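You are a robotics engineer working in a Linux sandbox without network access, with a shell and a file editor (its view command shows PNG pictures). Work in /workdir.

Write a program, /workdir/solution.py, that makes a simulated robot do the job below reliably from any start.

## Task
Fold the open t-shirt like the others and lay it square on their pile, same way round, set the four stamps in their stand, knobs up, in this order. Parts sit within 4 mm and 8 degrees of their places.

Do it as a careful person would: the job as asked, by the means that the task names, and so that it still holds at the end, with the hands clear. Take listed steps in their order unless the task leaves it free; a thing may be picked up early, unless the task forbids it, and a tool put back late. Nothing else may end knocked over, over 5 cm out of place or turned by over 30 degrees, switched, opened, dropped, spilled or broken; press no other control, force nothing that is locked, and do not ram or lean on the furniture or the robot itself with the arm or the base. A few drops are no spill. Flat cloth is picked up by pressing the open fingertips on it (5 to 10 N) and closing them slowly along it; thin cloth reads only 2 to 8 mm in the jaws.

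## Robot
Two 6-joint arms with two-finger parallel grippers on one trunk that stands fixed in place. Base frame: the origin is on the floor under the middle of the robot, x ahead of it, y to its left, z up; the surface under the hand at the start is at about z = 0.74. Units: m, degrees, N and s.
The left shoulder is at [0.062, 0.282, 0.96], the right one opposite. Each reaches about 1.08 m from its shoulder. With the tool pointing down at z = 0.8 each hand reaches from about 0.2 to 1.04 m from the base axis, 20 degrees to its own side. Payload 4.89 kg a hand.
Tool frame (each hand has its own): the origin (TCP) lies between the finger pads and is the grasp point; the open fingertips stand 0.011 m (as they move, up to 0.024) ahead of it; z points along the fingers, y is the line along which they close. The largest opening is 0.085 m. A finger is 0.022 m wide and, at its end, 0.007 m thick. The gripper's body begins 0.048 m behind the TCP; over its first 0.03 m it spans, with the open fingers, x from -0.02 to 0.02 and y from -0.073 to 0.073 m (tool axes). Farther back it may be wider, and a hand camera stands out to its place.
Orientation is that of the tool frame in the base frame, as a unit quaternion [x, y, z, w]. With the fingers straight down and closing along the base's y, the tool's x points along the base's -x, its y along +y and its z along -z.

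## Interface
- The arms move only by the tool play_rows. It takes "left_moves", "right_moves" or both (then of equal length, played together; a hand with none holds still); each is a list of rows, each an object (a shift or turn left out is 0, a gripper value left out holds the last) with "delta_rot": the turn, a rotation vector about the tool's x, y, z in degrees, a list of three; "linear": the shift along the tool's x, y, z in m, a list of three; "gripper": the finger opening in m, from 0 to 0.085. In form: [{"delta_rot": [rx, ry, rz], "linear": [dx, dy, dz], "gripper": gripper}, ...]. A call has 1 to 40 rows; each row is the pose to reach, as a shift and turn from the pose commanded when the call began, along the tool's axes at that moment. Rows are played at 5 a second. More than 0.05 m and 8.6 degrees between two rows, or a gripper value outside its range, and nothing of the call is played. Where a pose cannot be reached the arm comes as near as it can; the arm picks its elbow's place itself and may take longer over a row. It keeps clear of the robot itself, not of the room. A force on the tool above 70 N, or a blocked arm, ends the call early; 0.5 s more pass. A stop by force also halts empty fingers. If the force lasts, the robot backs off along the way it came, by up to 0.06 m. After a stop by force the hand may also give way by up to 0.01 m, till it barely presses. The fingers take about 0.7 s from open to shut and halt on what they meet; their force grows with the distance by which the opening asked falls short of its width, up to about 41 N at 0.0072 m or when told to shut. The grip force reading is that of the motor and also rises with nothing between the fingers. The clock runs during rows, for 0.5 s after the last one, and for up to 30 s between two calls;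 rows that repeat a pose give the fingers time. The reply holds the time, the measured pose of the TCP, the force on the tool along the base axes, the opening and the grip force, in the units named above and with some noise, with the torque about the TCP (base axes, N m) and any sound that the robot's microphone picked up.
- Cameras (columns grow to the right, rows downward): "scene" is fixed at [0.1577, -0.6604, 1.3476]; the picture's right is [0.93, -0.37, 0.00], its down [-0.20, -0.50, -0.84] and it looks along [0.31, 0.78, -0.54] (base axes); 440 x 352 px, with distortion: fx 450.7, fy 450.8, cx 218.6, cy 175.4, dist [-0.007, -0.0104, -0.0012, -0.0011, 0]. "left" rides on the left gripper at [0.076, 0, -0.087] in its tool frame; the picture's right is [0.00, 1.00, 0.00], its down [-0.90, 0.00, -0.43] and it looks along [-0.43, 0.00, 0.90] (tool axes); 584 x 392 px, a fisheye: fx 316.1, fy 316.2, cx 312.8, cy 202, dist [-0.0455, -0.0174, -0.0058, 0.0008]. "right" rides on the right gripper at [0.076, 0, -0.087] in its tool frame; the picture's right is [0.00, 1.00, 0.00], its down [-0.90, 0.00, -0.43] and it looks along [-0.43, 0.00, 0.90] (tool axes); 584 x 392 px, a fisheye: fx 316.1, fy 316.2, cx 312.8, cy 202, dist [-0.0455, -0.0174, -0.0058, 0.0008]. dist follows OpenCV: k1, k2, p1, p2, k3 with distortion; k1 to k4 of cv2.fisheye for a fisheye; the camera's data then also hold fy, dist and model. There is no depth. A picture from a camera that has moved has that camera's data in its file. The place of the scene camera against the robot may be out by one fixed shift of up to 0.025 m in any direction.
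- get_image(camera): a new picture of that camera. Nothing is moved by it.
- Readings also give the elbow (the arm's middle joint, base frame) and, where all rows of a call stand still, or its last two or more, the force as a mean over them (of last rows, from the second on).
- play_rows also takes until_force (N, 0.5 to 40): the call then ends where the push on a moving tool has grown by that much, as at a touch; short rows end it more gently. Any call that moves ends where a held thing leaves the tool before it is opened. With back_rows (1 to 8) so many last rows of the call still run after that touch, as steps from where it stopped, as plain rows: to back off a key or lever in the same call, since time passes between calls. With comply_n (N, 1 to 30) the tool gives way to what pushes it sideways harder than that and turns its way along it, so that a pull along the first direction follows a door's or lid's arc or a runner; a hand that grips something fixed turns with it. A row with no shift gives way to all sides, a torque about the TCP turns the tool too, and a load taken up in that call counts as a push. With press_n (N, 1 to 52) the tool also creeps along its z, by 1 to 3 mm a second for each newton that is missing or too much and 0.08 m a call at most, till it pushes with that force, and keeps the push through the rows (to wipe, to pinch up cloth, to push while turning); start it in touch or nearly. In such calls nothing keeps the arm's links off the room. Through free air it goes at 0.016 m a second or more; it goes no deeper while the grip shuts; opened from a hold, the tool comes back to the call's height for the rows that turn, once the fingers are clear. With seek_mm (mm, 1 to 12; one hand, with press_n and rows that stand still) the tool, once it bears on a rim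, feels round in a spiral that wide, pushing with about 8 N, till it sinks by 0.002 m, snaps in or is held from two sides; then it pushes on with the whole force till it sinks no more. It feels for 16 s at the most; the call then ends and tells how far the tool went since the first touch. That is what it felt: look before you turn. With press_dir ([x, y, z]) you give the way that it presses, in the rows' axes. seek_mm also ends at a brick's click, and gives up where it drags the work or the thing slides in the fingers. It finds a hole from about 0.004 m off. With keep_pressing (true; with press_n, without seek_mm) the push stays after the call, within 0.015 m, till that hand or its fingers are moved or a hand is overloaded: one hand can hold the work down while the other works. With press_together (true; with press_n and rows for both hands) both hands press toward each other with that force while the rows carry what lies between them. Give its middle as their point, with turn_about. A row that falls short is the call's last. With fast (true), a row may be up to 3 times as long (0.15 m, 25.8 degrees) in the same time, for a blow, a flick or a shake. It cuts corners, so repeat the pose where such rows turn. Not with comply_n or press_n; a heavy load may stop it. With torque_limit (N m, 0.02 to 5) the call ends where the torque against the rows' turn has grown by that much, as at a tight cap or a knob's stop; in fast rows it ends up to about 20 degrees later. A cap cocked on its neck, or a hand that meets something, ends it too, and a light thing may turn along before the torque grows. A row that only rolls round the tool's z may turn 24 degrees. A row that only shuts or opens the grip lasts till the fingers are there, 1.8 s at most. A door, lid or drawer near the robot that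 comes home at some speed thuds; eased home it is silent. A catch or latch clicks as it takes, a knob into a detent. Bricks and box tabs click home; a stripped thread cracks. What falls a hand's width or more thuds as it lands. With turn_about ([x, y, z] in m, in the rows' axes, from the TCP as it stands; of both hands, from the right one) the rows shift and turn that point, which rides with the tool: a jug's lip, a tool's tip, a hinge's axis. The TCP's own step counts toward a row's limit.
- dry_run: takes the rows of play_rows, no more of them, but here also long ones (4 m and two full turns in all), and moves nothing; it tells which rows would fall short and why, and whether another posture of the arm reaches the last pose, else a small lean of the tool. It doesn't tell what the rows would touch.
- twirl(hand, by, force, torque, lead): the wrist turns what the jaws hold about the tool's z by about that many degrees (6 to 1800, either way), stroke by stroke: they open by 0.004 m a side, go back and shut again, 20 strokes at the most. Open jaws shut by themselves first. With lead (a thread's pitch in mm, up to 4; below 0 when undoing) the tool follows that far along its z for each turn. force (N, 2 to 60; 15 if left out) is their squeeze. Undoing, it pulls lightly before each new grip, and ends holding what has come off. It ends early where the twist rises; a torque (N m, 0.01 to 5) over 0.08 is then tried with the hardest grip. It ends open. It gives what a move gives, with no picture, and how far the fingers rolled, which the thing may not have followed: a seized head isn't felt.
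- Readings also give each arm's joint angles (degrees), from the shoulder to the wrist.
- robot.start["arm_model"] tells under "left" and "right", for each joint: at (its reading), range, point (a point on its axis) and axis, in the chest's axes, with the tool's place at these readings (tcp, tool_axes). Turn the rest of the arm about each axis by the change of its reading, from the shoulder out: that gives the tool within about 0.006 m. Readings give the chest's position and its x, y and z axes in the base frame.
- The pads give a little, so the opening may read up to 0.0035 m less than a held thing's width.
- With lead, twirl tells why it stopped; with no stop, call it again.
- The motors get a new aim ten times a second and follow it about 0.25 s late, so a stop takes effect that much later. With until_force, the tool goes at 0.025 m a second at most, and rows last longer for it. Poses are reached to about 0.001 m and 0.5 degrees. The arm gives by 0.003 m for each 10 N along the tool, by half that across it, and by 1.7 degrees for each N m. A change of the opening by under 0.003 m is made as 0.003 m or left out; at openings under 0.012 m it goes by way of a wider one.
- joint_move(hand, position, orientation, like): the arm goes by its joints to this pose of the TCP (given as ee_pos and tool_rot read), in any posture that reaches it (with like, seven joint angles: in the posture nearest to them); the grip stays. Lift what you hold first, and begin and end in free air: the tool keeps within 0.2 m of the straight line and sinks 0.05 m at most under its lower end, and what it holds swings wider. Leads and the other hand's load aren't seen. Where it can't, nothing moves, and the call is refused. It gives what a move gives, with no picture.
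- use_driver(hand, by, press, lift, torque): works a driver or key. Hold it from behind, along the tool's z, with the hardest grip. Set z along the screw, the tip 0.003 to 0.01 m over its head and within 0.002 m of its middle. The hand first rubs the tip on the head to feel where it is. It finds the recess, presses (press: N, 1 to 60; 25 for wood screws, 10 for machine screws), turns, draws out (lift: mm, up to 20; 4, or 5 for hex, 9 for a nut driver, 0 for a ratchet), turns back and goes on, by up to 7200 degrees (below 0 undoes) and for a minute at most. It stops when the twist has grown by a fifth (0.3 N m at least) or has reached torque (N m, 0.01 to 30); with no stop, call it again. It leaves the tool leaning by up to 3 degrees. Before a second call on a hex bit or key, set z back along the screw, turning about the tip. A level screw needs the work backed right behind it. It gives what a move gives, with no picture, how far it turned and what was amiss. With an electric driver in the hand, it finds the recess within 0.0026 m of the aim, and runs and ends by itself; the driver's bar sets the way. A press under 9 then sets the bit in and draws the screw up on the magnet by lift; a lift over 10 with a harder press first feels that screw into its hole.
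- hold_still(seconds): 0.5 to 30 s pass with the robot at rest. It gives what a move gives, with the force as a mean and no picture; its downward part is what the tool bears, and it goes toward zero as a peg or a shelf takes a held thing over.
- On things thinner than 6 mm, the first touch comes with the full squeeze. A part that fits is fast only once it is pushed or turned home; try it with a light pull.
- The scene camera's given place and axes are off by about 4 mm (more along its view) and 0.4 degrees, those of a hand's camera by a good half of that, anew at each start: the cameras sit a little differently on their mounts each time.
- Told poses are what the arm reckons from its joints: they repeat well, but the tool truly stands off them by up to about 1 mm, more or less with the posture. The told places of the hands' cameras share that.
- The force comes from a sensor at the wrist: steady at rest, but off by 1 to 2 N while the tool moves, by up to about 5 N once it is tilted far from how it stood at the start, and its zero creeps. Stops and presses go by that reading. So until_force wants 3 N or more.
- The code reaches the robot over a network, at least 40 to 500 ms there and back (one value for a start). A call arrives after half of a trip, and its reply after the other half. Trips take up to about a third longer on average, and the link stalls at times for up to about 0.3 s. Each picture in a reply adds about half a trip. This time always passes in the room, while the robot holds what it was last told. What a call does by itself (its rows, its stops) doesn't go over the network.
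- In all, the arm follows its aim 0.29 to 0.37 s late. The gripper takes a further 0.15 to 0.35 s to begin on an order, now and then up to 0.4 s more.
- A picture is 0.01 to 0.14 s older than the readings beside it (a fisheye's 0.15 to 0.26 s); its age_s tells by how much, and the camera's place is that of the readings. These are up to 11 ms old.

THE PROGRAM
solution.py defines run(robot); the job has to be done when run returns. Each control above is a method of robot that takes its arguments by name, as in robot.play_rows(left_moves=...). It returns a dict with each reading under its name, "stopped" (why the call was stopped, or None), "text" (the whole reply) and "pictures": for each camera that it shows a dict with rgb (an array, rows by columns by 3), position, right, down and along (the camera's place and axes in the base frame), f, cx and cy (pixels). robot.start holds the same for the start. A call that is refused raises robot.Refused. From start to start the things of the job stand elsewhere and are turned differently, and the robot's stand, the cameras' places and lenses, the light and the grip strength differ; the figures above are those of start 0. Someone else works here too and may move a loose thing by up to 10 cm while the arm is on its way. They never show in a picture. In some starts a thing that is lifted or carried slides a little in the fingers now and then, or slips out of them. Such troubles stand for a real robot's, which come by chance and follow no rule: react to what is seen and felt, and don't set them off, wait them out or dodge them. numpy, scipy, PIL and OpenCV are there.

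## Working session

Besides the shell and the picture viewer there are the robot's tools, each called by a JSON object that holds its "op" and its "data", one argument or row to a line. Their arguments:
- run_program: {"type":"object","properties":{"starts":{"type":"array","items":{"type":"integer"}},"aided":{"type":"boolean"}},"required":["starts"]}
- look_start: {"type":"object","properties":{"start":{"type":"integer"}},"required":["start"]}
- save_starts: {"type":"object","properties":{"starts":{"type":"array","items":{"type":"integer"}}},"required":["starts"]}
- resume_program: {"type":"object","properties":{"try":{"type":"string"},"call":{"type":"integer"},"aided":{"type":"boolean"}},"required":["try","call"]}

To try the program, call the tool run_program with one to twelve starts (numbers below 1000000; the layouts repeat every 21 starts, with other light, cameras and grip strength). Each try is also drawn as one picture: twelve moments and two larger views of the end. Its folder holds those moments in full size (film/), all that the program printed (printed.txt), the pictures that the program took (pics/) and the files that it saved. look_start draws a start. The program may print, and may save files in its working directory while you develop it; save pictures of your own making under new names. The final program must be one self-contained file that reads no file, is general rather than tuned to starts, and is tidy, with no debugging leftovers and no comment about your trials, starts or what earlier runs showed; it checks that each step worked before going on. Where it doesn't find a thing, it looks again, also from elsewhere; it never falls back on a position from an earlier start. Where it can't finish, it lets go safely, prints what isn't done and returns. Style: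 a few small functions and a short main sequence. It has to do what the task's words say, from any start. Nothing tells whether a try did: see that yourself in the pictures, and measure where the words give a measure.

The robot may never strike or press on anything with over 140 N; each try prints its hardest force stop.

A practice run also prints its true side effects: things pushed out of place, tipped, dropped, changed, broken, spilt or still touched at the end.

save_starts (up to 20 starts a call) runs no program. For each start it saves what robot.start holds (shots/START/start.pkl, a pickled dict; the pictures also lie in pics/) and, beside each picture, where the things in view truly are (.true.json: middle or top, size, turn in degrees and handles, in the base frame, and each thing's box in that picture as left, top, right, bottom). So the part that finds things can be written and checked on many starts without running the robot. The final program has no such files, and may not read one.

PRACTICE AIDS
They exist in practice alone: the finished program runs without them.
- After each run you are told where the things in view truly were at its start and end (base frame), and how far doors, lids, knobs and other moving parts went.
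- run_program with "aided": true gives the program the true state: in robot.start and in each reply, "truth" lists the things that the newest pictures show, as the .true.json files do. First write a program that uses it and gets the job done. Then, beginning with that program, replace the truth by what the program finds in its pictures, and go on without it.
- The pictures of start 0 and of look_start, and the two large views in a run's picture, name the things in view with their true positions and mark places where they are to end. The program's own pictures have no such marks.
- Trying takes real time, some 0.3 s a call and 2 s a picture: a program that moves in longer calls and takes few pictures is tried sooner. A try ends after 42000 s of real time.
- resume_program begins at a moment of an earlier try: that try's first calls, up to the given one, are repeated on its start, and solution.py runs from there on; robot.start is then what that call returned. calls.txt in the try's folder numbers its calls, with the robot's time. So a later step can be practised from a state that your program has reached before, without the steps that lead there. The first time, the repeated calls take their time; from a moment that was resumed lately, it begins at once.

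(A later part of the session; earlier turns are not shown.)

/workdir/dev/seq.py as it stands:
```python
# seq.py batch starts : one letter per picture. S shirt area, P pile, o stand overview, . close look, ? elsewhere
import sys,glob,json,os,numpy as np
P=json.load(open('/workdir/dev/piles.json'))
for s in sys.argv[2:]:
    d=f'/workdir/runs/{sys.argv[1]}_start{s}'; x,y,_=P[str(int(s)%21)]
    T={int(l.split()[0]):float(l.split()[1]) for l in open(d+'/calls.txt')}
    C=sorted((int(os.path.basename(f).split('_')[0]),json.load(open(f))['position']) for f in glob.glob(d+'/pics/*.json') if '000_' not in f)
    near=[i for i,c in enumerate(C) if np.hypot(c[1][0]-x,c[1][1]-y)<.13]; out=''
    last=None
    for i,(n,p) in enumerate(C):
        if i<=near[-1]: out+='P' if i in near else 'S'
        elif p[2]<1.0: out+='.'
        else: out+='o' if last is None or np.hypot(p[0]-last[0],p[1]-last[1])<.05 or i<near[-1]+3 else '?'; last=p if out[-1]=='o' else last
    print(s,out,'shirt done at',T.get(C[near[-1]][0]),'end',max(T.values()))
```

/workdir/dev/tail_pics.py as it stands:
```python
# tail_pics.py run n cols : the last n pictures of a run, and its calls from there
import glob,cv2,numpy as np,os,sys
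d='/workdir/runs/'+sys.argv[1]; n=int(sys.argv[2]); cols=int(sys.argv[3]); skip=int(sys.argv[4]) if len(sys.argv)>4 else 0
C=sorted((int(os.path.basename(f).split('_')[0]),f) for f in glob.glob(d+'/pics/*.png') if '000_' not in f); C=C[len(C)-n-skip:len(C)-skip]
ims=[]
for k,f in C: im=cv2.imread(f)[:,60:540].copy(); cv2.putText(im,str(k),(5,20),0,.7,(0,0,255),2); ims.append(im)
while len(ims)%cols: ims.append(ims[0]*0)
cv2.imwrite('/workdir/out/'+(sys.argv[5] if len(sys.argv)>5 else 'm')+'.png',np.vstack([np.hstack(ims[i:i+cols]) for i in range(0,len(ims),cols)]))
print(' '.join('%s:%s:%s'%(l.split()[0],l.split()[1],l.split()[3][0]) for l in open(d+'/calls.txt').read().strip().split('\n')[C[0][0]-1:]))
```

{"op": "run_program", "data": {
  "starts": [166,167,168,169,170,171,172,173,174,175,176,177]
}}

```text
start 166: the program ran to its end; ended at 393 s after 380 calls; force stops 0; side effects: none; picture: runs/038_start166/film.png
truly, at the start (base frame, m): blue t-shirt middle [0.744, 0.25, 0.742], its own corners (two of the hem, then the upper outer ends) [[0.966, 0.428, 0.742], [0.984, 0.096, 0.742], [0.642, -0.008, 0.743], [0.616, 0.496, 0.743]], the middle of its top edge [0.541, 0.239, 0.742], 100% lying open; round stamp middle [0.796, 0.05, 0.763], turned -78.0 degrees; round stamp middle [0.791, -0.028, 0.763], turned -12.0 degrees; round stamp middle [0.933, -0.142, 0.763], turned -70.0 degrees; round stamp middle [0.774, -0.209, 0.763], turned -104.0 degrees; stamp stand middle [0.685, -0.15, 0.749], turned 90.0 degrees; napkin middle [0.37, 0.26, 0.741], its own corners [[0.206, 0.127, 0.741], [0.502, 0.097, 0.742], [0.528, 0.392, 0.741], [0.242, 0.422, 0.741]], 99% lying open; kit case middle [0.395, -0.11, 0.757], turned -90.0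 degrees; hexagonal resist block middle [0.5, 0.545, 0.758], turned -73.0 degrees; blue indigo pot middle [0.425, 0.545, 0.766], turned -90.0 degrees; triangular resist block middle [0.356, 0.547, 0.758], turned -73.0 degrees
truly, at the end (base frame, m): blue t-shirt middle [0.772, 0.676, 0.794], its own corners (two of the hem, then the upper outer ends) [[0.796, 0.625, 0.791], [0.815, 0.673, 0.792], [0.736, 0.641, 0.793], [0.764, 0.736, 0.783]], the middle of its top edge [0.658, 0.717, 0.783], 27% lying open; round stamp middle [0.685, -0.067, 0.769], turned -81.0 degrees; round stamp middle [0.686, -0.179, 0.769], turned -19.0 degrees; round stamp middle [0.685, -0.235, 0.769], turned -72.0 degrees; round stamp middle [0.686, -0.123, 0.769], turned -95.0 degrees; blue indigo pot middle [0.425, 0.545, 0.766], turned -90.0 degrees; hexagonal resist block middle [0.5, 0.545, 0.758], turned -73.0 degrees; red madder pot middle [0.387, 0.625, 0.766], turned -90.0 degrees; square resist block middle [0.462, 0.625, 0.758], turned -73.0 degrees; triangular resist block middle [0.356, 0.547, 0.758], turned -73.0 degrees; purple logwood pot middle [0.312, 0.625, 0.766], turned -90.0 degrees; yellow weld pot middle [0.275, 0.545, 0.766], turned -90.0 degrees; napkin middle [0.37, 0.26, 0.741], its own corners [[0.206, 0.127, 0.741], [0.502, 0.097, 0.742], [0.528, 0.392, 0.741], [0.242, 0.422, 0.741]], 99% lying open; folded blue t-shirt middle [0.76, 0.676, 0.771], turned 70.0 degrees

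start 167: the program ran to its end; ended at 437 s after 353 calls; force stops 0; side effects: none; picture: runs/038_start167/film.png
truly, at the start (base frame, m): blue t-shirt middle [0.744, 0.2, 0.742], its own corners (two of the hem, then the upper outer ends) [[0.966, 0.378, 0.742], [0.984, 0.046, 0.742], [0.642, -0.058, 0.743], [0.616, 0.446, 0.743]], the middle of its top edge [0.541, 0.189, 0.742], 100% lying open; round stamp middle [0.79, -0.004, 0.763], turned 1.0 degrees; round stamp middle [0.815, -0.089, 0.763], turned -142.0 degrees; round stamp middle [0.795, -0.313, 0.763], turned 162.0 degrees; round stamp middle [0.892, -0.203, 0.763], turned 25.0 degrees; kit case middle [0.395, -0.16, 0.757], turned -90.0 degrees; stamp stand middle [0.685, -0.2, 0.749], turned 90.0 degrees; napkin middle [0.37, 0.21, 0.741], its own corners [[0.206, 0.077, 0.741], [0.502, 0.047, 0.742], [0.528, 0.342, 0.741], [0.242, 0.372, 0.741]], 99% lying open; hexagonal resist block middle [0.5, 0.495, 0.758], turned -73.0 degrees
truly, at the end (base frame, m): blue t-shirt middle [0.761, 0.613, 0.793], its own corners (two of the hem, then the upper outer ends) [[0.811, 0.557, 0.791], [0.815, 0.629, 0.788], [0.736, 0.564, 0.787], [0.719, 0.624, 0.782]], the middle of its top edge [0.64, 0.6, 0.783], 28% lying open; round stamp middle [0.685, -0.116, 0.769], turned -2.0 degrees; round stamp middle [0.685, -0.228, 0.769], turned -149.0 degrees; round stamp middle [0.686, -0.171, 0.769], turned 176.0 degrees; round stamp middle [0.685, -0.284, 0.769], turned 22.0 degrees; blue indigo pot middle [0.425, 0.495, 0.766], turned -90.0 degrees; red madder pot middle [0.387, 0.575, 0.766], turned -90.0 degrees; square resist block middle [0.462, 0.575, 0.758], turned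 -73.0 degrees; hexagonal resist block middle [0.5, 0.495, 0.758], turned -73.0 degrees; triangular resist block middle [0.356, 0.497, 0.758], turned -73.0 degrees; purple logwood pot middle [0.312, 0.575, 0.766], turned -90.0 degrees; folded blue t-shirt middle [0.746, 0.618, 0.771], turned 94.0 degrees; folded blue t-shirt middle [0.746, 0.613, 0.75], turned 92.0 degrees

start 168: the program ran to its end; ended at 344 s after 313 calls; force stops 0; side effects: none; picture: runs/038_start168/film.png
truly, at the start (base frame, m): blue t-shirt middle [0.506, -0.25, 0.742], its own corners (two of the hem, then the upper outer ends) [[0.283, -0.428, 0.742], [0.266, -0.096, 0.742], [0.608, 0.008, 0.743], [0.634, -0.496, 0.743]], the middle of its top edge [0.709, -0.239, 0.742], 100% lying open; round stamp middle [0.33, 0.109, 0.763], turned 72.0 degrees; round stamp middle [0.319, 0.242, 0.763], turned 2.0 degrees; round stamp middle [0.407, -0.052, 0.763], turned -17.0 degrees; round stamp middle [0.457, 0.216, 0.763], turned 17.0 degrees; stamp stand middle [0.565, 0.15, 0.749], turned -90.0 degrees; kit case middle [0.855, 0.11, 0.757], turned 90.0 degrees; napkin middle [0.88, -0.26, 0.741], its own corners [[1.044, -0.128, 0.741], [0.748, -0.097, 0.742], [0.722, -0.392, 0.741], [1.008, -0.422, 0.741]], 99% lying open
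truly, at the end (base frame, m): blue t-shirt middle [0.456, -0.625, 0.793], its own corners (two of the hem, then the upper outer ends) [[0.428, -0.569, 0.792], [0.399, -0.626, 0.785], [0.483, -0.582, 0.794], [0.481, -0.666, 0.782]], the middle of its top edge [0.576, -0.64, 0.783], 27% lying open; round stamp middle [0.565, 0.178, 0.769], turned 96.0 degrees; round stamp middle [0.355, 0.283, 0.763], turned 5.0 degrees; round stamp middle [0.565, 0.065, 0.769], turned 2.0 degrees; round stamp middle [0.565, 0.121, 0.769], turned 14.0 degrees; folded blue t-shirt middle [0.465, -0.622, 0.771], turned -98.0 degrees; folded blue t-shirt middle [0.464, -0.624, 0.75], turned -100.0 degrees; hexagonal resist block middle [0.75, -0.545, 0.758], turned 107.0 degrees
Not done: setting the stamps in their stand; a stamp was not found.

start 169: the program ran to its end; ended at 436 s after 310 calls; force stops 0; side effects: none; picture: runs/038_start169/film.png
truly, at the start (base frame, m): blue t-shirt middle [0.744, 0.2, 0.742], its own corners (two of the hem, then the upper outer ends) [[0.966, 0.378, 0.742], [0.984, 0.046, 0.742], [0.642, -0.058, 0.743], [0.616, 0.446, 0.743]], the middle of its top edge [0.541, 0.189, 0.742], 100% lying open; round stamp middle [0.914, -0.312, 0.763], turned 148.0 degrees; round stamp middle [0.873, -0.218, 0.763], turned 143.0 degrees; round stamp middle [0.855, -0.135, 0.763], turned 81.0 degrees; round stamp middle [0.78, -0.216, 0.763], turned -12.0 degrees; stamp stand middle [0.685, -0.2, 0.749], turned 90.0 degrees; napkin middle [0.37, 0.21, 0.741], its own corners [[0.206, 0.077, 0.741], [0.502, 0.047, 0.742], [0.528, 0.342, 0.741], [0.242, 0.372, 0.741]], 99% lying open; kit case middle [0.395, -0.16, 0.757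], turned -90.0 degrees; hexagonal resist block middle [0.5, 0.495, 0.758], turned -73.0 degrees; blue indigo pot middle [0.425, 0.495, 0.766], turned -90.0 degrees
truly, at the end (base frame, m): blue t-shirt middle [0.758, 0.642, 0.793], its own corners (two of the hem, then the upper outer ends) [[0.82, 0.618, 0.792], [0.796, 0.666, 0.792], [0.739, 0.585, 0.787], [0.712, 0.677, 0.782]], the middle of its top edge [0.647, 0.598, 0.783], 27% lying open; round stamp middle [0.685, -0.116, 0.769], turned 166.0 degrees; round stamp middle [0.685, -0.172, 0.769], turned 151.0 degrees; round stamp middle [0.685, -0.284, 0.769], turned 74.0 degrees; round stamp middle [0.685, -0.228, 0.769], turned -11.0 degrees; blue indigo pot middle [0.425, 0.495, 0.766], turned -90.0 degrees; red madder pot middle [0.387, 0.575, 0.766], turned -90.0 degrees; square resist block middle [0.462, 0.575, 0.758], turned -73.0 degrees; hexagonal resist block middle [0.5, 0.495, 0.758], turned -73.0 degrees; triangular resist block middle [0.356, 0.497, 0.758], turned -73.0 degrees; purple logwood pot middle [0.312, 0.575, 0.766], turned -90.0 degrees; yellow weld pot middle [0.275, 0.495, 0.766], turned -90.0 degrees; folded blue t-shirt middle [0.746, 0.638, 0.771], turned 108.0 degrees; folded blue t-shirt middle [0.748, 0.631, 0.75], turned 105.0 degrees

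start 170: the program ran to its end; ended at 391 s after 333 calls; force stops 0; side effects: none; picture: runs/038_start170/film.png
truly, at the start (base frame, m): blue t-shirt middle [0.744, 0.15, 0.742], its own corners (two of the hem, then the upper outer ends) [[0.966, 0.328, 0.742], [0.984, -0.004, 0.742], [0.642, -0.108, 0.743], [0.616, 0.396, 0.743]], the middle of its top edge [0.541, 0.139, 0.742], 100% lying open; round stamp middle [0.922, -0.083, 0.763], turned -154.0 degrees; round stamp middle [0.78, -0.139, 0.763], turned 20.0 degrees; round stamp middle [0.857, -0.17, 0.763], turned -144.0 degrees; round stamp middle [0.873, -0.365, 0.763], turned 126.0 degrees; stamp stand middle [0.685, -0.25, 0.749], turned 90.0 degrees; napkin middle [0.37, 0.16, 0.741], its own corners [[0.206, 0.027, 0.741], [0.502, -0.003, 0.742], [0.528, 0.292, 0.741], [0.242, 0.322, 0.741]], 99% lying open; kit case middle [0.395, -0.21, 0.757], turned -90.0 degrees; hexagonal resist block middle [0.5, 0.445, 0.758], turned -73.0 degrees; blue indigo pot middle [0.425, 0.445, 0.766], turned -90.0 degrees
truly, at the end (base frame, m): blue t-shirt middle [0.752, 0.536, 0.794], its own corners (two of the hem, then the upper outer ends) [[0.78, 0.483, 0.79], [0.805, 0.531, 0.789], [0.719, 0.502, 0.796], [0.724, 0.574, 0.782]], the middle of its top edge [0.632, 0.55, 0.783], 27% lying open; round stamp middle [0.684, -0.277, 0.769], turned -162.0 degrees; round stamp middle [0.685, -0.222, 0.769], turned 16.0 degrees; round stamp middle [0.685, -0.334, 0.769], turned -153.0 degrees; round stamp middle [0.685, -0.165, 0.769], turned 144.0 degrees; red madder pot middle [0.387, 0.525, 0.766], turned -90.0 degrees; square resist block middle [0.462, 0.525, 0.758],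 turned -73.0 degrees; blue indigo pot middle [0.425, 0.445, 0.766], turned -90.0 degrees; purple logwood pot middle [0.312, 0.525, 0.766], turned -90.0 degrees; hexagonal resist block middle [0.5, 0.445, 0.758], turned -73.0 degrees; triangular resist block middle [0.356, 0.447, 0.758], turned -73.0 degrees; yellow weld pot middle [0.275, 0.445, 0.766], turned -90.0 degrees; folded blue t-shirt middle [0.739, 0.531, 0.771], turned 77.0 degrees; folded blue t-shirt middle [0.741, 0.53, 0.75], turned 75.0 degrees; kit case middle [0.395, -0.21, 0.757], turned -90.0 degrees

start 171: the program ran to its end; ended at 622 s after 424 calls; force stops 0; side effects: none; picture: runs/038_start171/film.png
truly, at the start (base frame, m): blue t-shirt middle [0.744, 0.25, 0.742], its own corners (two of the hem, then the upper outer ends) [[0.966, 0.428, 0.742], [0.984, 0.096, 0.742], [0.642, -0.008, 0.743], [0.616, 0.496, 0.743]], the middle of its top edge [0.541, 0.239, 0.742], 100% lying open; round stamp middle [0.789, 0.005, 0.763], turned -69.0 degrees; round stamp middle [0.901, -0.16, 0.763], turned -62.0 degrees; round stamp middle [0.863, 0.042, 0.763], turned -89.0 degrees; round stamp middle [0.83, -0.077, 0.763], turned 30.0 degrees; napkin middle [0.37, 0.26, 0.741], its own corners [[0.206, 0.127, 0.741], [0.502, 0.097, 0.742], [0.528, 0.392, 0.741], [0.242, 0.422, 0.741]], 99% lying open; stamp stand middle [0.685, -0.15, 0.749], turned 90.0 degrees; hexagonal resist block middle [0.5, 0.545, 0.758], turned -73.0 degrees; blue indigo pot middle [0.425, 0.545, 0.766], turned -90.0 degrees; kit case middle [0.395, -0.11, 0.757], turned -90.0 degrees; triangular resist block middle [0.356, 0.547, 0.758], turned -73.0 degrees; square resist block middle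 [0.462, 0.625, 0.758], turned -73.0 degrees; yellow weld pot middle [0.275, 0.545, 0.766], turned -90.0 degrees; red madder pot middle [0.387, 0.625, 0.766], turned -90.0 degrees
truly, at the end (base frame, m): blue t-shirt middle [0.804, 0.686, 0.793], its own corners (two of the hem, then the upper outer ends) [[0.846, 0.652, 0.794], [0.851, 0.709, 0.787], [0.79, 0.63, 0.791], [0.751, 0.736, 0.783]], the middle of its top edge [0.693, 0.639, 0.783], 27% lying open; round stamp middle [0.682, -0.123, 0.769], turned -74.0 degrees; round stamp middle [0.681, -0.179, 0.769], turned -61.0 degrees; round stamp middle [0.682, -0.067, 0.769], turned -89.0 degrees; round stamp middle [0.681, -0.235, 0.769], turned 22.0 degrees; blue indigo pot middle [0.425, 0.545, 0.766], turned -90.0 degrees; hexagonal resist block middle [0.5, 0.545, 0.758], turned -73.0 degrees; red madder pot middle [0.387, 0.625, 0.766], turned -90.0 degrees; square resist block middle [0.462, 0.625, 0.758], turned -73.0 degrees; triangular resist block middle [0.356, 0.547, 0.758], turned -73.0 degrees; purple logwood pot middle [0.312, 0.625, 0.766], turned -90.0 degrees; yellow weld pot middle [0.275, 0.545, 0.766], turned -90.0 degrees; napkin middle [0.37, 0.26, 0.741], its own corners [[0.206, 0.127, 0.741], [0.502, 0.097, 0.742], [0.528, 0.392, 0.741], [0.242, 0.422, 0.741]], 99% lying open

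start 172: the program ran to its end; ended at 394 s after 315 calls; force stops 0; side effects: none; picture: runs/038_start172/film.png
truly, at the start (base frame, m): blue t-shirt middle [0.744, 0.1, 0.742], its own corners (two of the hem, then the upper outer ends) [[0.966, 0.278, 0.742], [0.984, -0.054, 0.742], [0.642, -0.158, 0.743], [0.616, 0.346, 0.743]], the middle of its top edge [0.541, 0.089, 0.742], 100% lying open; round stamp middle [0.825, -0.194, 0.763], turned -135.0 degrees; round stamp middle [0.903, -0.417, 0.763], turned 20.0 degrees; round stamp middle [0.921, -0.295, 0.763], turned 89.0 degrees; round stamp middle [0.758, -0.325, 0.763], turned 95.0 degrees; stamp stand middle [0.685, -0.3, 0.749], turned 90.0 degrees; napkin middle [0.37, 0.11, 0.741], its own corners [[0.206, -0.023, 0.741], [0.502, -0.053, 0.742], [0.528, 0.242, 0.741], [0.242, 0.272, 0.741]], 99% lying open; kit case middle [0.395, -0.26, 0.757], turned -90.0 degrees
truly, at the end (base frame, m): blue t-shirt middle [0.783, 0.496, 0.794], its own corners (two of the hem, then the upper outer ends) [[0.83, 0.449, 0.791], [0.839, 0.5, 0.789], [0.769, 0.45, 0.795], [0.751, 0.52, 0.782]], the middle of its top edge [0.668, 0.461, 0.783], 26% lying open; round stamp middle [0.686, -0.329, 0.769], turned -143.0 degrees; round stamp middle [0.685, -0.216, 0.769], turned 38.0 degrees; round stamp middle [0.685, -0.384, 0.769], turned 84.0 degrees; round stamp middle [0.686, -0.272, 0.769], turned 101.0 degrees; red madder pot middle [0.387, 0.475, 0.766], turned -90.0 degrees; square resist block middle [0.462, 0.475, 0.758], turned -73.0 degrees; purple logwood pot middle [0.312, 0.475, 0.766], turned -90.0 degrees; blue indigo pot middle [0.425, 0.395, 0.766], turned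 -90.0 degrees; hexagonal resist block middle [0.5, 0.395, 0.758], turned -73.0 degrees; triangular resist block middle [0.356, 0.397, 0.758], turned -73.0 degrees; yellow weld pot middle [0.275, 0.395, 0.766], turned -90.0 degrees; kit case middle [0.395, -0.26, 0.757], turned -90.0 degrees; folded blue t-shirt middle [0.771, 0.498, 0.771], turned 106.0 degrees; folded blue t-shirt middle [0.772, 0.49, 0.75], turned 104.0 degrees

start 173: the program ran to its end; ended at 443 s after 355 calls; force stops 0; side effects: none; picture: runs/038_start173/film.png
truly, at the start (base frame, m): blue t-shirt middle [0.744, 0.2, 0.742], its own corners (two of the hem, then the upper outer ends) [[0.966, 0.378, 0.742], [0.984, 0.046, 0.742], [0.642, -0.058, 0.743], [0.616, 0.446, 0.743]], the middle of its top edge [0.541, 0.189, 0.742], 100% lying open; round stamp middle [0.837, -0.062, 0.763], turned 48.0 degrees; round stamp middle [0.89, -0.214, 0.763], turned 178.0 degrees; round stamp middle [0.901, -0.299, 0.763], turned -14.0 degrees; round stamp middle [0.958, -0.092, 0.763], turned -167.0 degrees; stamp stand middle [0.685, -0.2, 0.749], turned 90.0 degrees; napkin middle [0.37, 0.21, 0.741], its own corners [[0.206, 0.077, 0.741], [0.502, 0.047, 0.742], [0.528, 0.342, 0.741], [0.242, 0.372, 0.741]], 99% lying open; hexagonal resist block middle [0.5, 0.495, 0.758], turned -73.0 degrees; blue indigo pot middle [0.425, 0.495, 0.766], turned -90.0 degrees; kit case middle [0.395, -0.16, 0.757], turned -90.0 degrees; triangular resist block middle [0.356, 0.497, 0.758], turned -73.0 degrees
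truly, at the end (base frame, m): blue t-shirt middle [0.792, 0.584, 0.794], its own corners (two of the hem, then the upper outer ends) [[0.83, 0.545, 0.792], [0.834, 0.596, 0.787], [0.744, 0.546, 0.794], [0.752, 0.618, 0.782]], the middle of its top edge [0.676, 0.604, 0.783], 27% lying open; round stamp middle [0.686, -0.23, 0.769], turned 41.0 degrees; round stamp middle [0.687, -0.285, 0.769], turned 177.0 degrees; round stamp middle [0.686, -0.118, 0.769], turned 3.0 degrees; round stamp middle [0.686, -0.172, 0.769], turned -166.0 degrees; blue indigo pot middle [0.425, 0.495, 0.766], turned -90.0 degrees; red madder pot middle [0.387, 0.575, 0.766], turned -90.0 degrees; square resist block middle [0.462, 0.575, 0.758], turned -73.0 degrees; hexagonal resist block middle [0.5, 0.495, 0.758], turned -73.0 degrees; triangular resist block middle [0.356, 0.497, 0.758], turned -73.0 degrees; purple logwood pot middle [0.312, 0.575, 0.766], turned -90.0 degrees; yellow weld pot middle [0.275, 0.495, 0.766], turned -90.0 degrees; folded blue t-shirt middle [0.773, 0.59, 0.771], turned 75.0 degrees; folded blue t-shirt middle [0.775, 0.587, 0.75], turned 72.0 degrees

start 174: the program ran to its end; ended at 340 s after 320 calls; force stops 0; side effects: none; picture: runs/038_start174/film.png
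truly, at the start (base frame, m): blue t-shirt middle [0.744, 0.1, 0.742], its own corners (two of the hem, then the upper outer ends) [[0.966, 0.278, 0.742], [0.984, -0.054, 0.742], [0.642, -0.158, 0.743], [0.616, 0.346, 0.743]], the middle of its top edge [0.541, 0.089, 0.742], 100% lying open; round stamp middle [0.941, -0.304, 0.763], turned -176.0 degrees; round stamp middle [0.824, -0.414, 0.763], turned 106.0 degrees; round stamp middle [0.765, -0.201, 0.763], turned 160.0 degrees; round stamp middle [0.82, -0.318, 0.763], turned -175.0 degrees; napkin middle [0.37, 0.11, 0.741], its own corners [[0.206, -0.023, 0.741], [0.502, -0.053, 0.742], [0.528, 0.242, 0.741], [0.242, 0.272, 0.741]], 99% lying open; kit case middle [0.395, -0.26, 0.757], turned -90.0 degrees; stamp stand middle [0.685, -0.3, 0.749], turned 90.0 degrees
truly, at the end (base frame, m): blue t-shirt middle [0.813, 0.509, 0.793], its own corners (two of the hem, then the upper outer ends) [[0.869, 0.484, 0.793], [0.861, 0.552, 0.789], [0.806, 0.45, 0.791], [0.772, 0.536, 0.783]], the middle of its top edge [0.703, 0.455, 0.783], 28% lying open; round stamp middle [0.685, -0.384, 0.769], turned -180.0 degrees; round stamp middle [0.686, -0.216, 0.769], turned 124.0 degrees; round stamp middle [0.685, -0.271, 0.769], turned 156.0 degrees; round stamp middle [0.685, -0.327, 0.769], turned -174.0 degrees; red madder pot middle [0.387, 0.475, 0.766], turned -90.0 degrees; square resist block middle [0.462, 0.475, 0.758], turned -73.0 degrees; blue indigo pot middle [0.425, 0.395, 0.766], turned -90.0 degrees; hexagonal resist block middle [0.5, 0.395, 0.758], turned -73.0 degrees; kit case middle [0.395, -0.26, 0.757], turned -90.0 degrees

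start 175: the program ran to its end; ended at 471 s after 371 calls; force stops 0; side effects: none; picture: runs/038_start175/film.png
truly, at the start (base frame, m): blue t-shirt middle [0.744, 0.2, 0.742], its own corners (two of the hem, then the upper outer ends) [[0.966, 0.378, 0.742], [0.984, 0.046, 0.742], [0.642, -0.058, 0.743], [0.616, 0.446, 0.743]], the middle of its top edge [0.541, 0.189, 0.742], 100% lying open; round stamp middle [0.879, 0.003, 0.763], turned 155.0 degrees; round stamp middle [0.867, -0.178, 0.763], turned 124.0 degrees; round stamp middle [0.769, -0.037, 0.763], turned 165.0 degrees; round stamp middle [0.911, -0.27, 0.763], turned 143.0 degrees; stamp stand middle [0.685, -0.2, 0.749], turned 90.0 degrees; napkin middle [0.37, 0.21, 0.741], its own corners [[0.206, 0.077, 0.741], [0.502, 0.047, 0.742], [0.528, 0.342, 0.741], [0.242, 0.372, 0.741]], 99% lying open; kit case middle [0.395, -0.16, 0.757], turned -90.0 degrees; hexagonal resist block middle [0.5, 0.495, 0.758], turned -73.0 degrees; blue indigo pot middle [0.425, 0.495, 0.766], turned -90.0 degrees
truly, at the end (base frame, m): blue t-shirt middle [0.822, 0.584, 0.792], its own corners (two of the hem, then the upper outer ends) [[0.885, 0.567, 0.785], [0.866, 0.626, 0.784], [0.806, 0.532, 0.787], [0.782, 0.6, 0.783]], the middle of its top edge [0.709, 0.538, 0.783], 30% lying open; round stamp middle [0.685, -0.115, 0.769], turned 154.0 degrees; round stamp middle [0.685, -0.284, 0.769], turned 120.0 degrees; round stamp middle [0.684, -0.228, 0.769], turned 153.0 degrees; round stamp middle [0.685, -0.171, 0.769], turned 154.0 degrees; blue indigo pot middle [0.425, 0.495, 0.766], turned -90.0 degrees; red madder pot middle [0.387, 0.575, 0.766], turned -90.0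 degrees; square resist block middle [0.462, 0.575, 0.758], turned -73.0 degrees; hexagonal resist block middle [0.5, 0.495, 0.758], turned -73.0 degrees

start 176: the program ran to its end; ended at 404 s after 321 calls; force stops 0; side effects: none; picture: runs/038_start176/film.png
truly, at the start (base frame, m): blue t-shirt middle [0.506, -0.25, 0.742], its own corners (two of the hem, then the upper outer ends) [[0.283, -0.428, 0.742], [0.266, -0.096, 0.742], [0.608, 0.008, 0.743], [0.634, -0.496, 0.743]], the middle of its top edge [0.709, -0.239, 0.742], 100% lying open; round stamp middle [0.372, 0.023, 0.763], turned 159.0 degrees; round stamp middle [0.34, 0.112, 0.763], turned -35.0 degrees; round stamp middle [0.453, 0.128, 0.763], turned 5.0 degrees; round stamp middle [0.429, 0.231, 0.763], turned -81.0 degrees; stamp stand middle [0.565, 0.15, 0.749], turned -90.0 degrees; napkin middle [0.88, -0.26, 0.741], its own corners [[1.044, -0.128, 0.741], [0.748, -0.097, 0.742], [0.722, -0.392, 0.741], [1.008, -0.422, 0.741]], 99% lying open; hexagonal resist block middle [0.75, -0.545, 0.758], turned 107.0 degrees; blue indigo pot middle [0.825, -0.545, 0.766], turned 90.0 degrees; triangular resist block middle [0.893, -0.547, 0.758], turned 107.0 degrees; square resist block middle [0.788, -0.625, 0.758], turned 107.0 degrees
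truly, at the end (base frame, m): blue t-shirt middle [0.424, -0.611, 0.794], its own corners (two of the hem, then the upper outer ends) [[0.376, -0.577, 0.791], [0.372, -0.632, 0.793], [0.439, -0.558, 0.8], [0.46, -0.658, 0.782]], the middle of its top edge [0.54, -0.581, 0.783], 26% lying open; round stamp middle [0.565, 0.065, 0.769], turned 176.0 degrees; round stamp middle [0.565, 0.177, 0.769], turned -13.0 degrees; round stamp middle [0.566, 0.121, 0.769], turned 11.0 degrees; round stamp middle [0.429, 0.231, 0.763], turned -81.0 degrees; folded blue t-shirt middle [0.437, -0.609, 0.771], turned -80.0 degrees; folded blue t-shirt middle [0.437, -0.6, 0.75], turned -83.0 degrees; hexagonal resist block middle [0.75, -0.545, 0.758], turned 107.0 degrees
Not done: setting the stamps in their stand; a stamp was not found.

start 177: the program ran to its end; ended at 361 s after 338 calls; force stops 0; side effects: none; picture: runs/038_start177/film.png
truly, at the start (base frame, m): blue t-shirt middle [0.744, 0.25, 0.742], its own corners (two of the hem, then the upper outer ends) [[0.966, 0.428, 0.742], [0.984, 0.096, 0.742], [0.642, -0.008, 0.743], [0.616, 0.496, 0.743]], the middle of its top edge [0.541, 0.239, 0.742], 100% lying open; round stamp middle [0.874, 0.031, 0.763], turned -140.0 degrees; round stamp middle [0.849, -0.147, 0.763], turned 6.0 degrees; round stamp middle [0.84, -0.058, 0.763], turned 106.0 degrees; round stamp middle [0.955, -0.162, 0.763], turned -105.0 degrees; stamp stand middle [0.685, -0.15, 0.749], turned 90.0 degrees; kit case middle [0.395, -0.11, 0.757], turned -90.0 degrees; napkin middle [0.37, 0.26, 0.741], its own corners [[0.206, 0.127, 0.741], [0.502, 0.097, 0.742], [0.528, 0.392, 0.741], [0.242, 0.422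, 0.741]], 99% lying open; hexagonal resist block middle [0.5, 0.545, 0.758], turned -73.0 degrees
truly, at the end (base frame, m): blue t-shirt middle [0.785, 0.671, 0.794], its own corners (two of the hem, then the upper outer ends) [[0.833, 0.63, 0.791], [0.829, 0.688, 0.796], [0.759, 0.64, 0.788], [0.745, 0.72, 0.783]], the middle of its top edge [0.667, 0.656, 0.783], 26% lying open; round stamp middle [0.685, -0.121, 0.769], turned -144.0 degrees; round stamp middle [0.685, -0.233, 0.769], turned 4.0 degrees; round stamp middle [0.684, -0.177, 0.769], turned 102.0 degrees; round stamp middle [0.685, -0.065, 0.769], turned -85.0 degrees; blue indigo pot middle [0.425, 0.545, 0.766], turned -90.0 degrees; hexagonal resist block middle [0.5, 0.545, 0.758], turned -73.0 degrees; red madder pot middle [0.387, 0.625, 0.766], turned -90.0 degrees; square resist block middle [0.462, 0.625, 0.758], turned -73.0 degrees; triangular resist block middle [0.356, 0.547, 0.758], turned -73.0 degrees; purple logwood pot middle [0.312, 0.625, 0.766], turned -90.0 degrees; yellow weld pot middle [0.275, 0.545, 0.766], turned -90.0 degrees; napkin middle [0.37, 0.26, 0.741], its own corners [[0.206, 0.127, 0.741], [0.502, 0.097, 0.742], [0.528, 0.392, 0.741], [0.242, 0.422, 0.741]], 99% lying open; folded blue t-shirt middle [0.776, 0.655, 0.771], turned 98.0 degrees
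```

```bash
cd /workdir; python3 dev/seq.py 038 166 167 168 169 170 171 172 173 174 175 176 177; python3 dev/tail_pics.py 038_start168 12 4 0 m > /dev/null; python3 dev/tail_pics.py 038_start176 12 4 0 n >/dev/null; python3 - <<'EOF'
import cv2
for n in 'mn':
    im=cv2.imread(f'/workdir/out/{n}.png'); cv2.imwrite(f'/workdir/out/{n}.png',cv2.resize(im,None,fx=.75,fy=.75,interpolation=cv2.INTER_AREA))
EOF
```

```text
166 SPSSSSSSSPPSPPPo..oo..oo..oo.?..oo.?..o shirt done at 256.4 end 392.9
167 SPSSSSSSSPPSPPPPo..oo..oo..oo.?..oo.?..o shirt done at 303.1 end 436.5
168 SPSSSSSSSPPSPPPo..oo..oo..oo?..oo?.??.??? shirt done at 222.3 end 344.2
169 SPSSSSSSSPPSPPPo..oo..oo..oo..oo.?..o shirt done at 294.4 end 436.2
170 SPSSSSSSSPPSPPPo..oo..oo..oo..oo..o shirt done at 259.2 end 391.3
171 SPPSSSSSSSPPSPPPo..oo..oo..oo.?..oo.?.?.?..o shirt done at 333.4 end 621.6
172 SPSSSSSSSPPSPPPo..oo..oo..oo..oo?..o shirt done at 261.8 end 393.9
173 SPSSSSSSSPPSPPPo..oo..oo..oo..oo.?..o shirt done at 283.8 end 442.4
174 SPPSSSSSSSPPSPPPo..oo..oo..oo..oo..o shirt done at 233.1 end 340.0
175 SPPSSSSSSSPPSPPPPo..oo..oo..oo?..oo??.?..o shirt done at 317.4 end 470.9
176 SPPSSSSSSSPPSPPPo..oo..oo..oo.?..oo.?.????? shirt done at 264.2 end 403.6
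177 SPSSSSSSSPPSPPPo..oo..oo..oo..oo.?..o shirt done at 238.4 end 360.5
```

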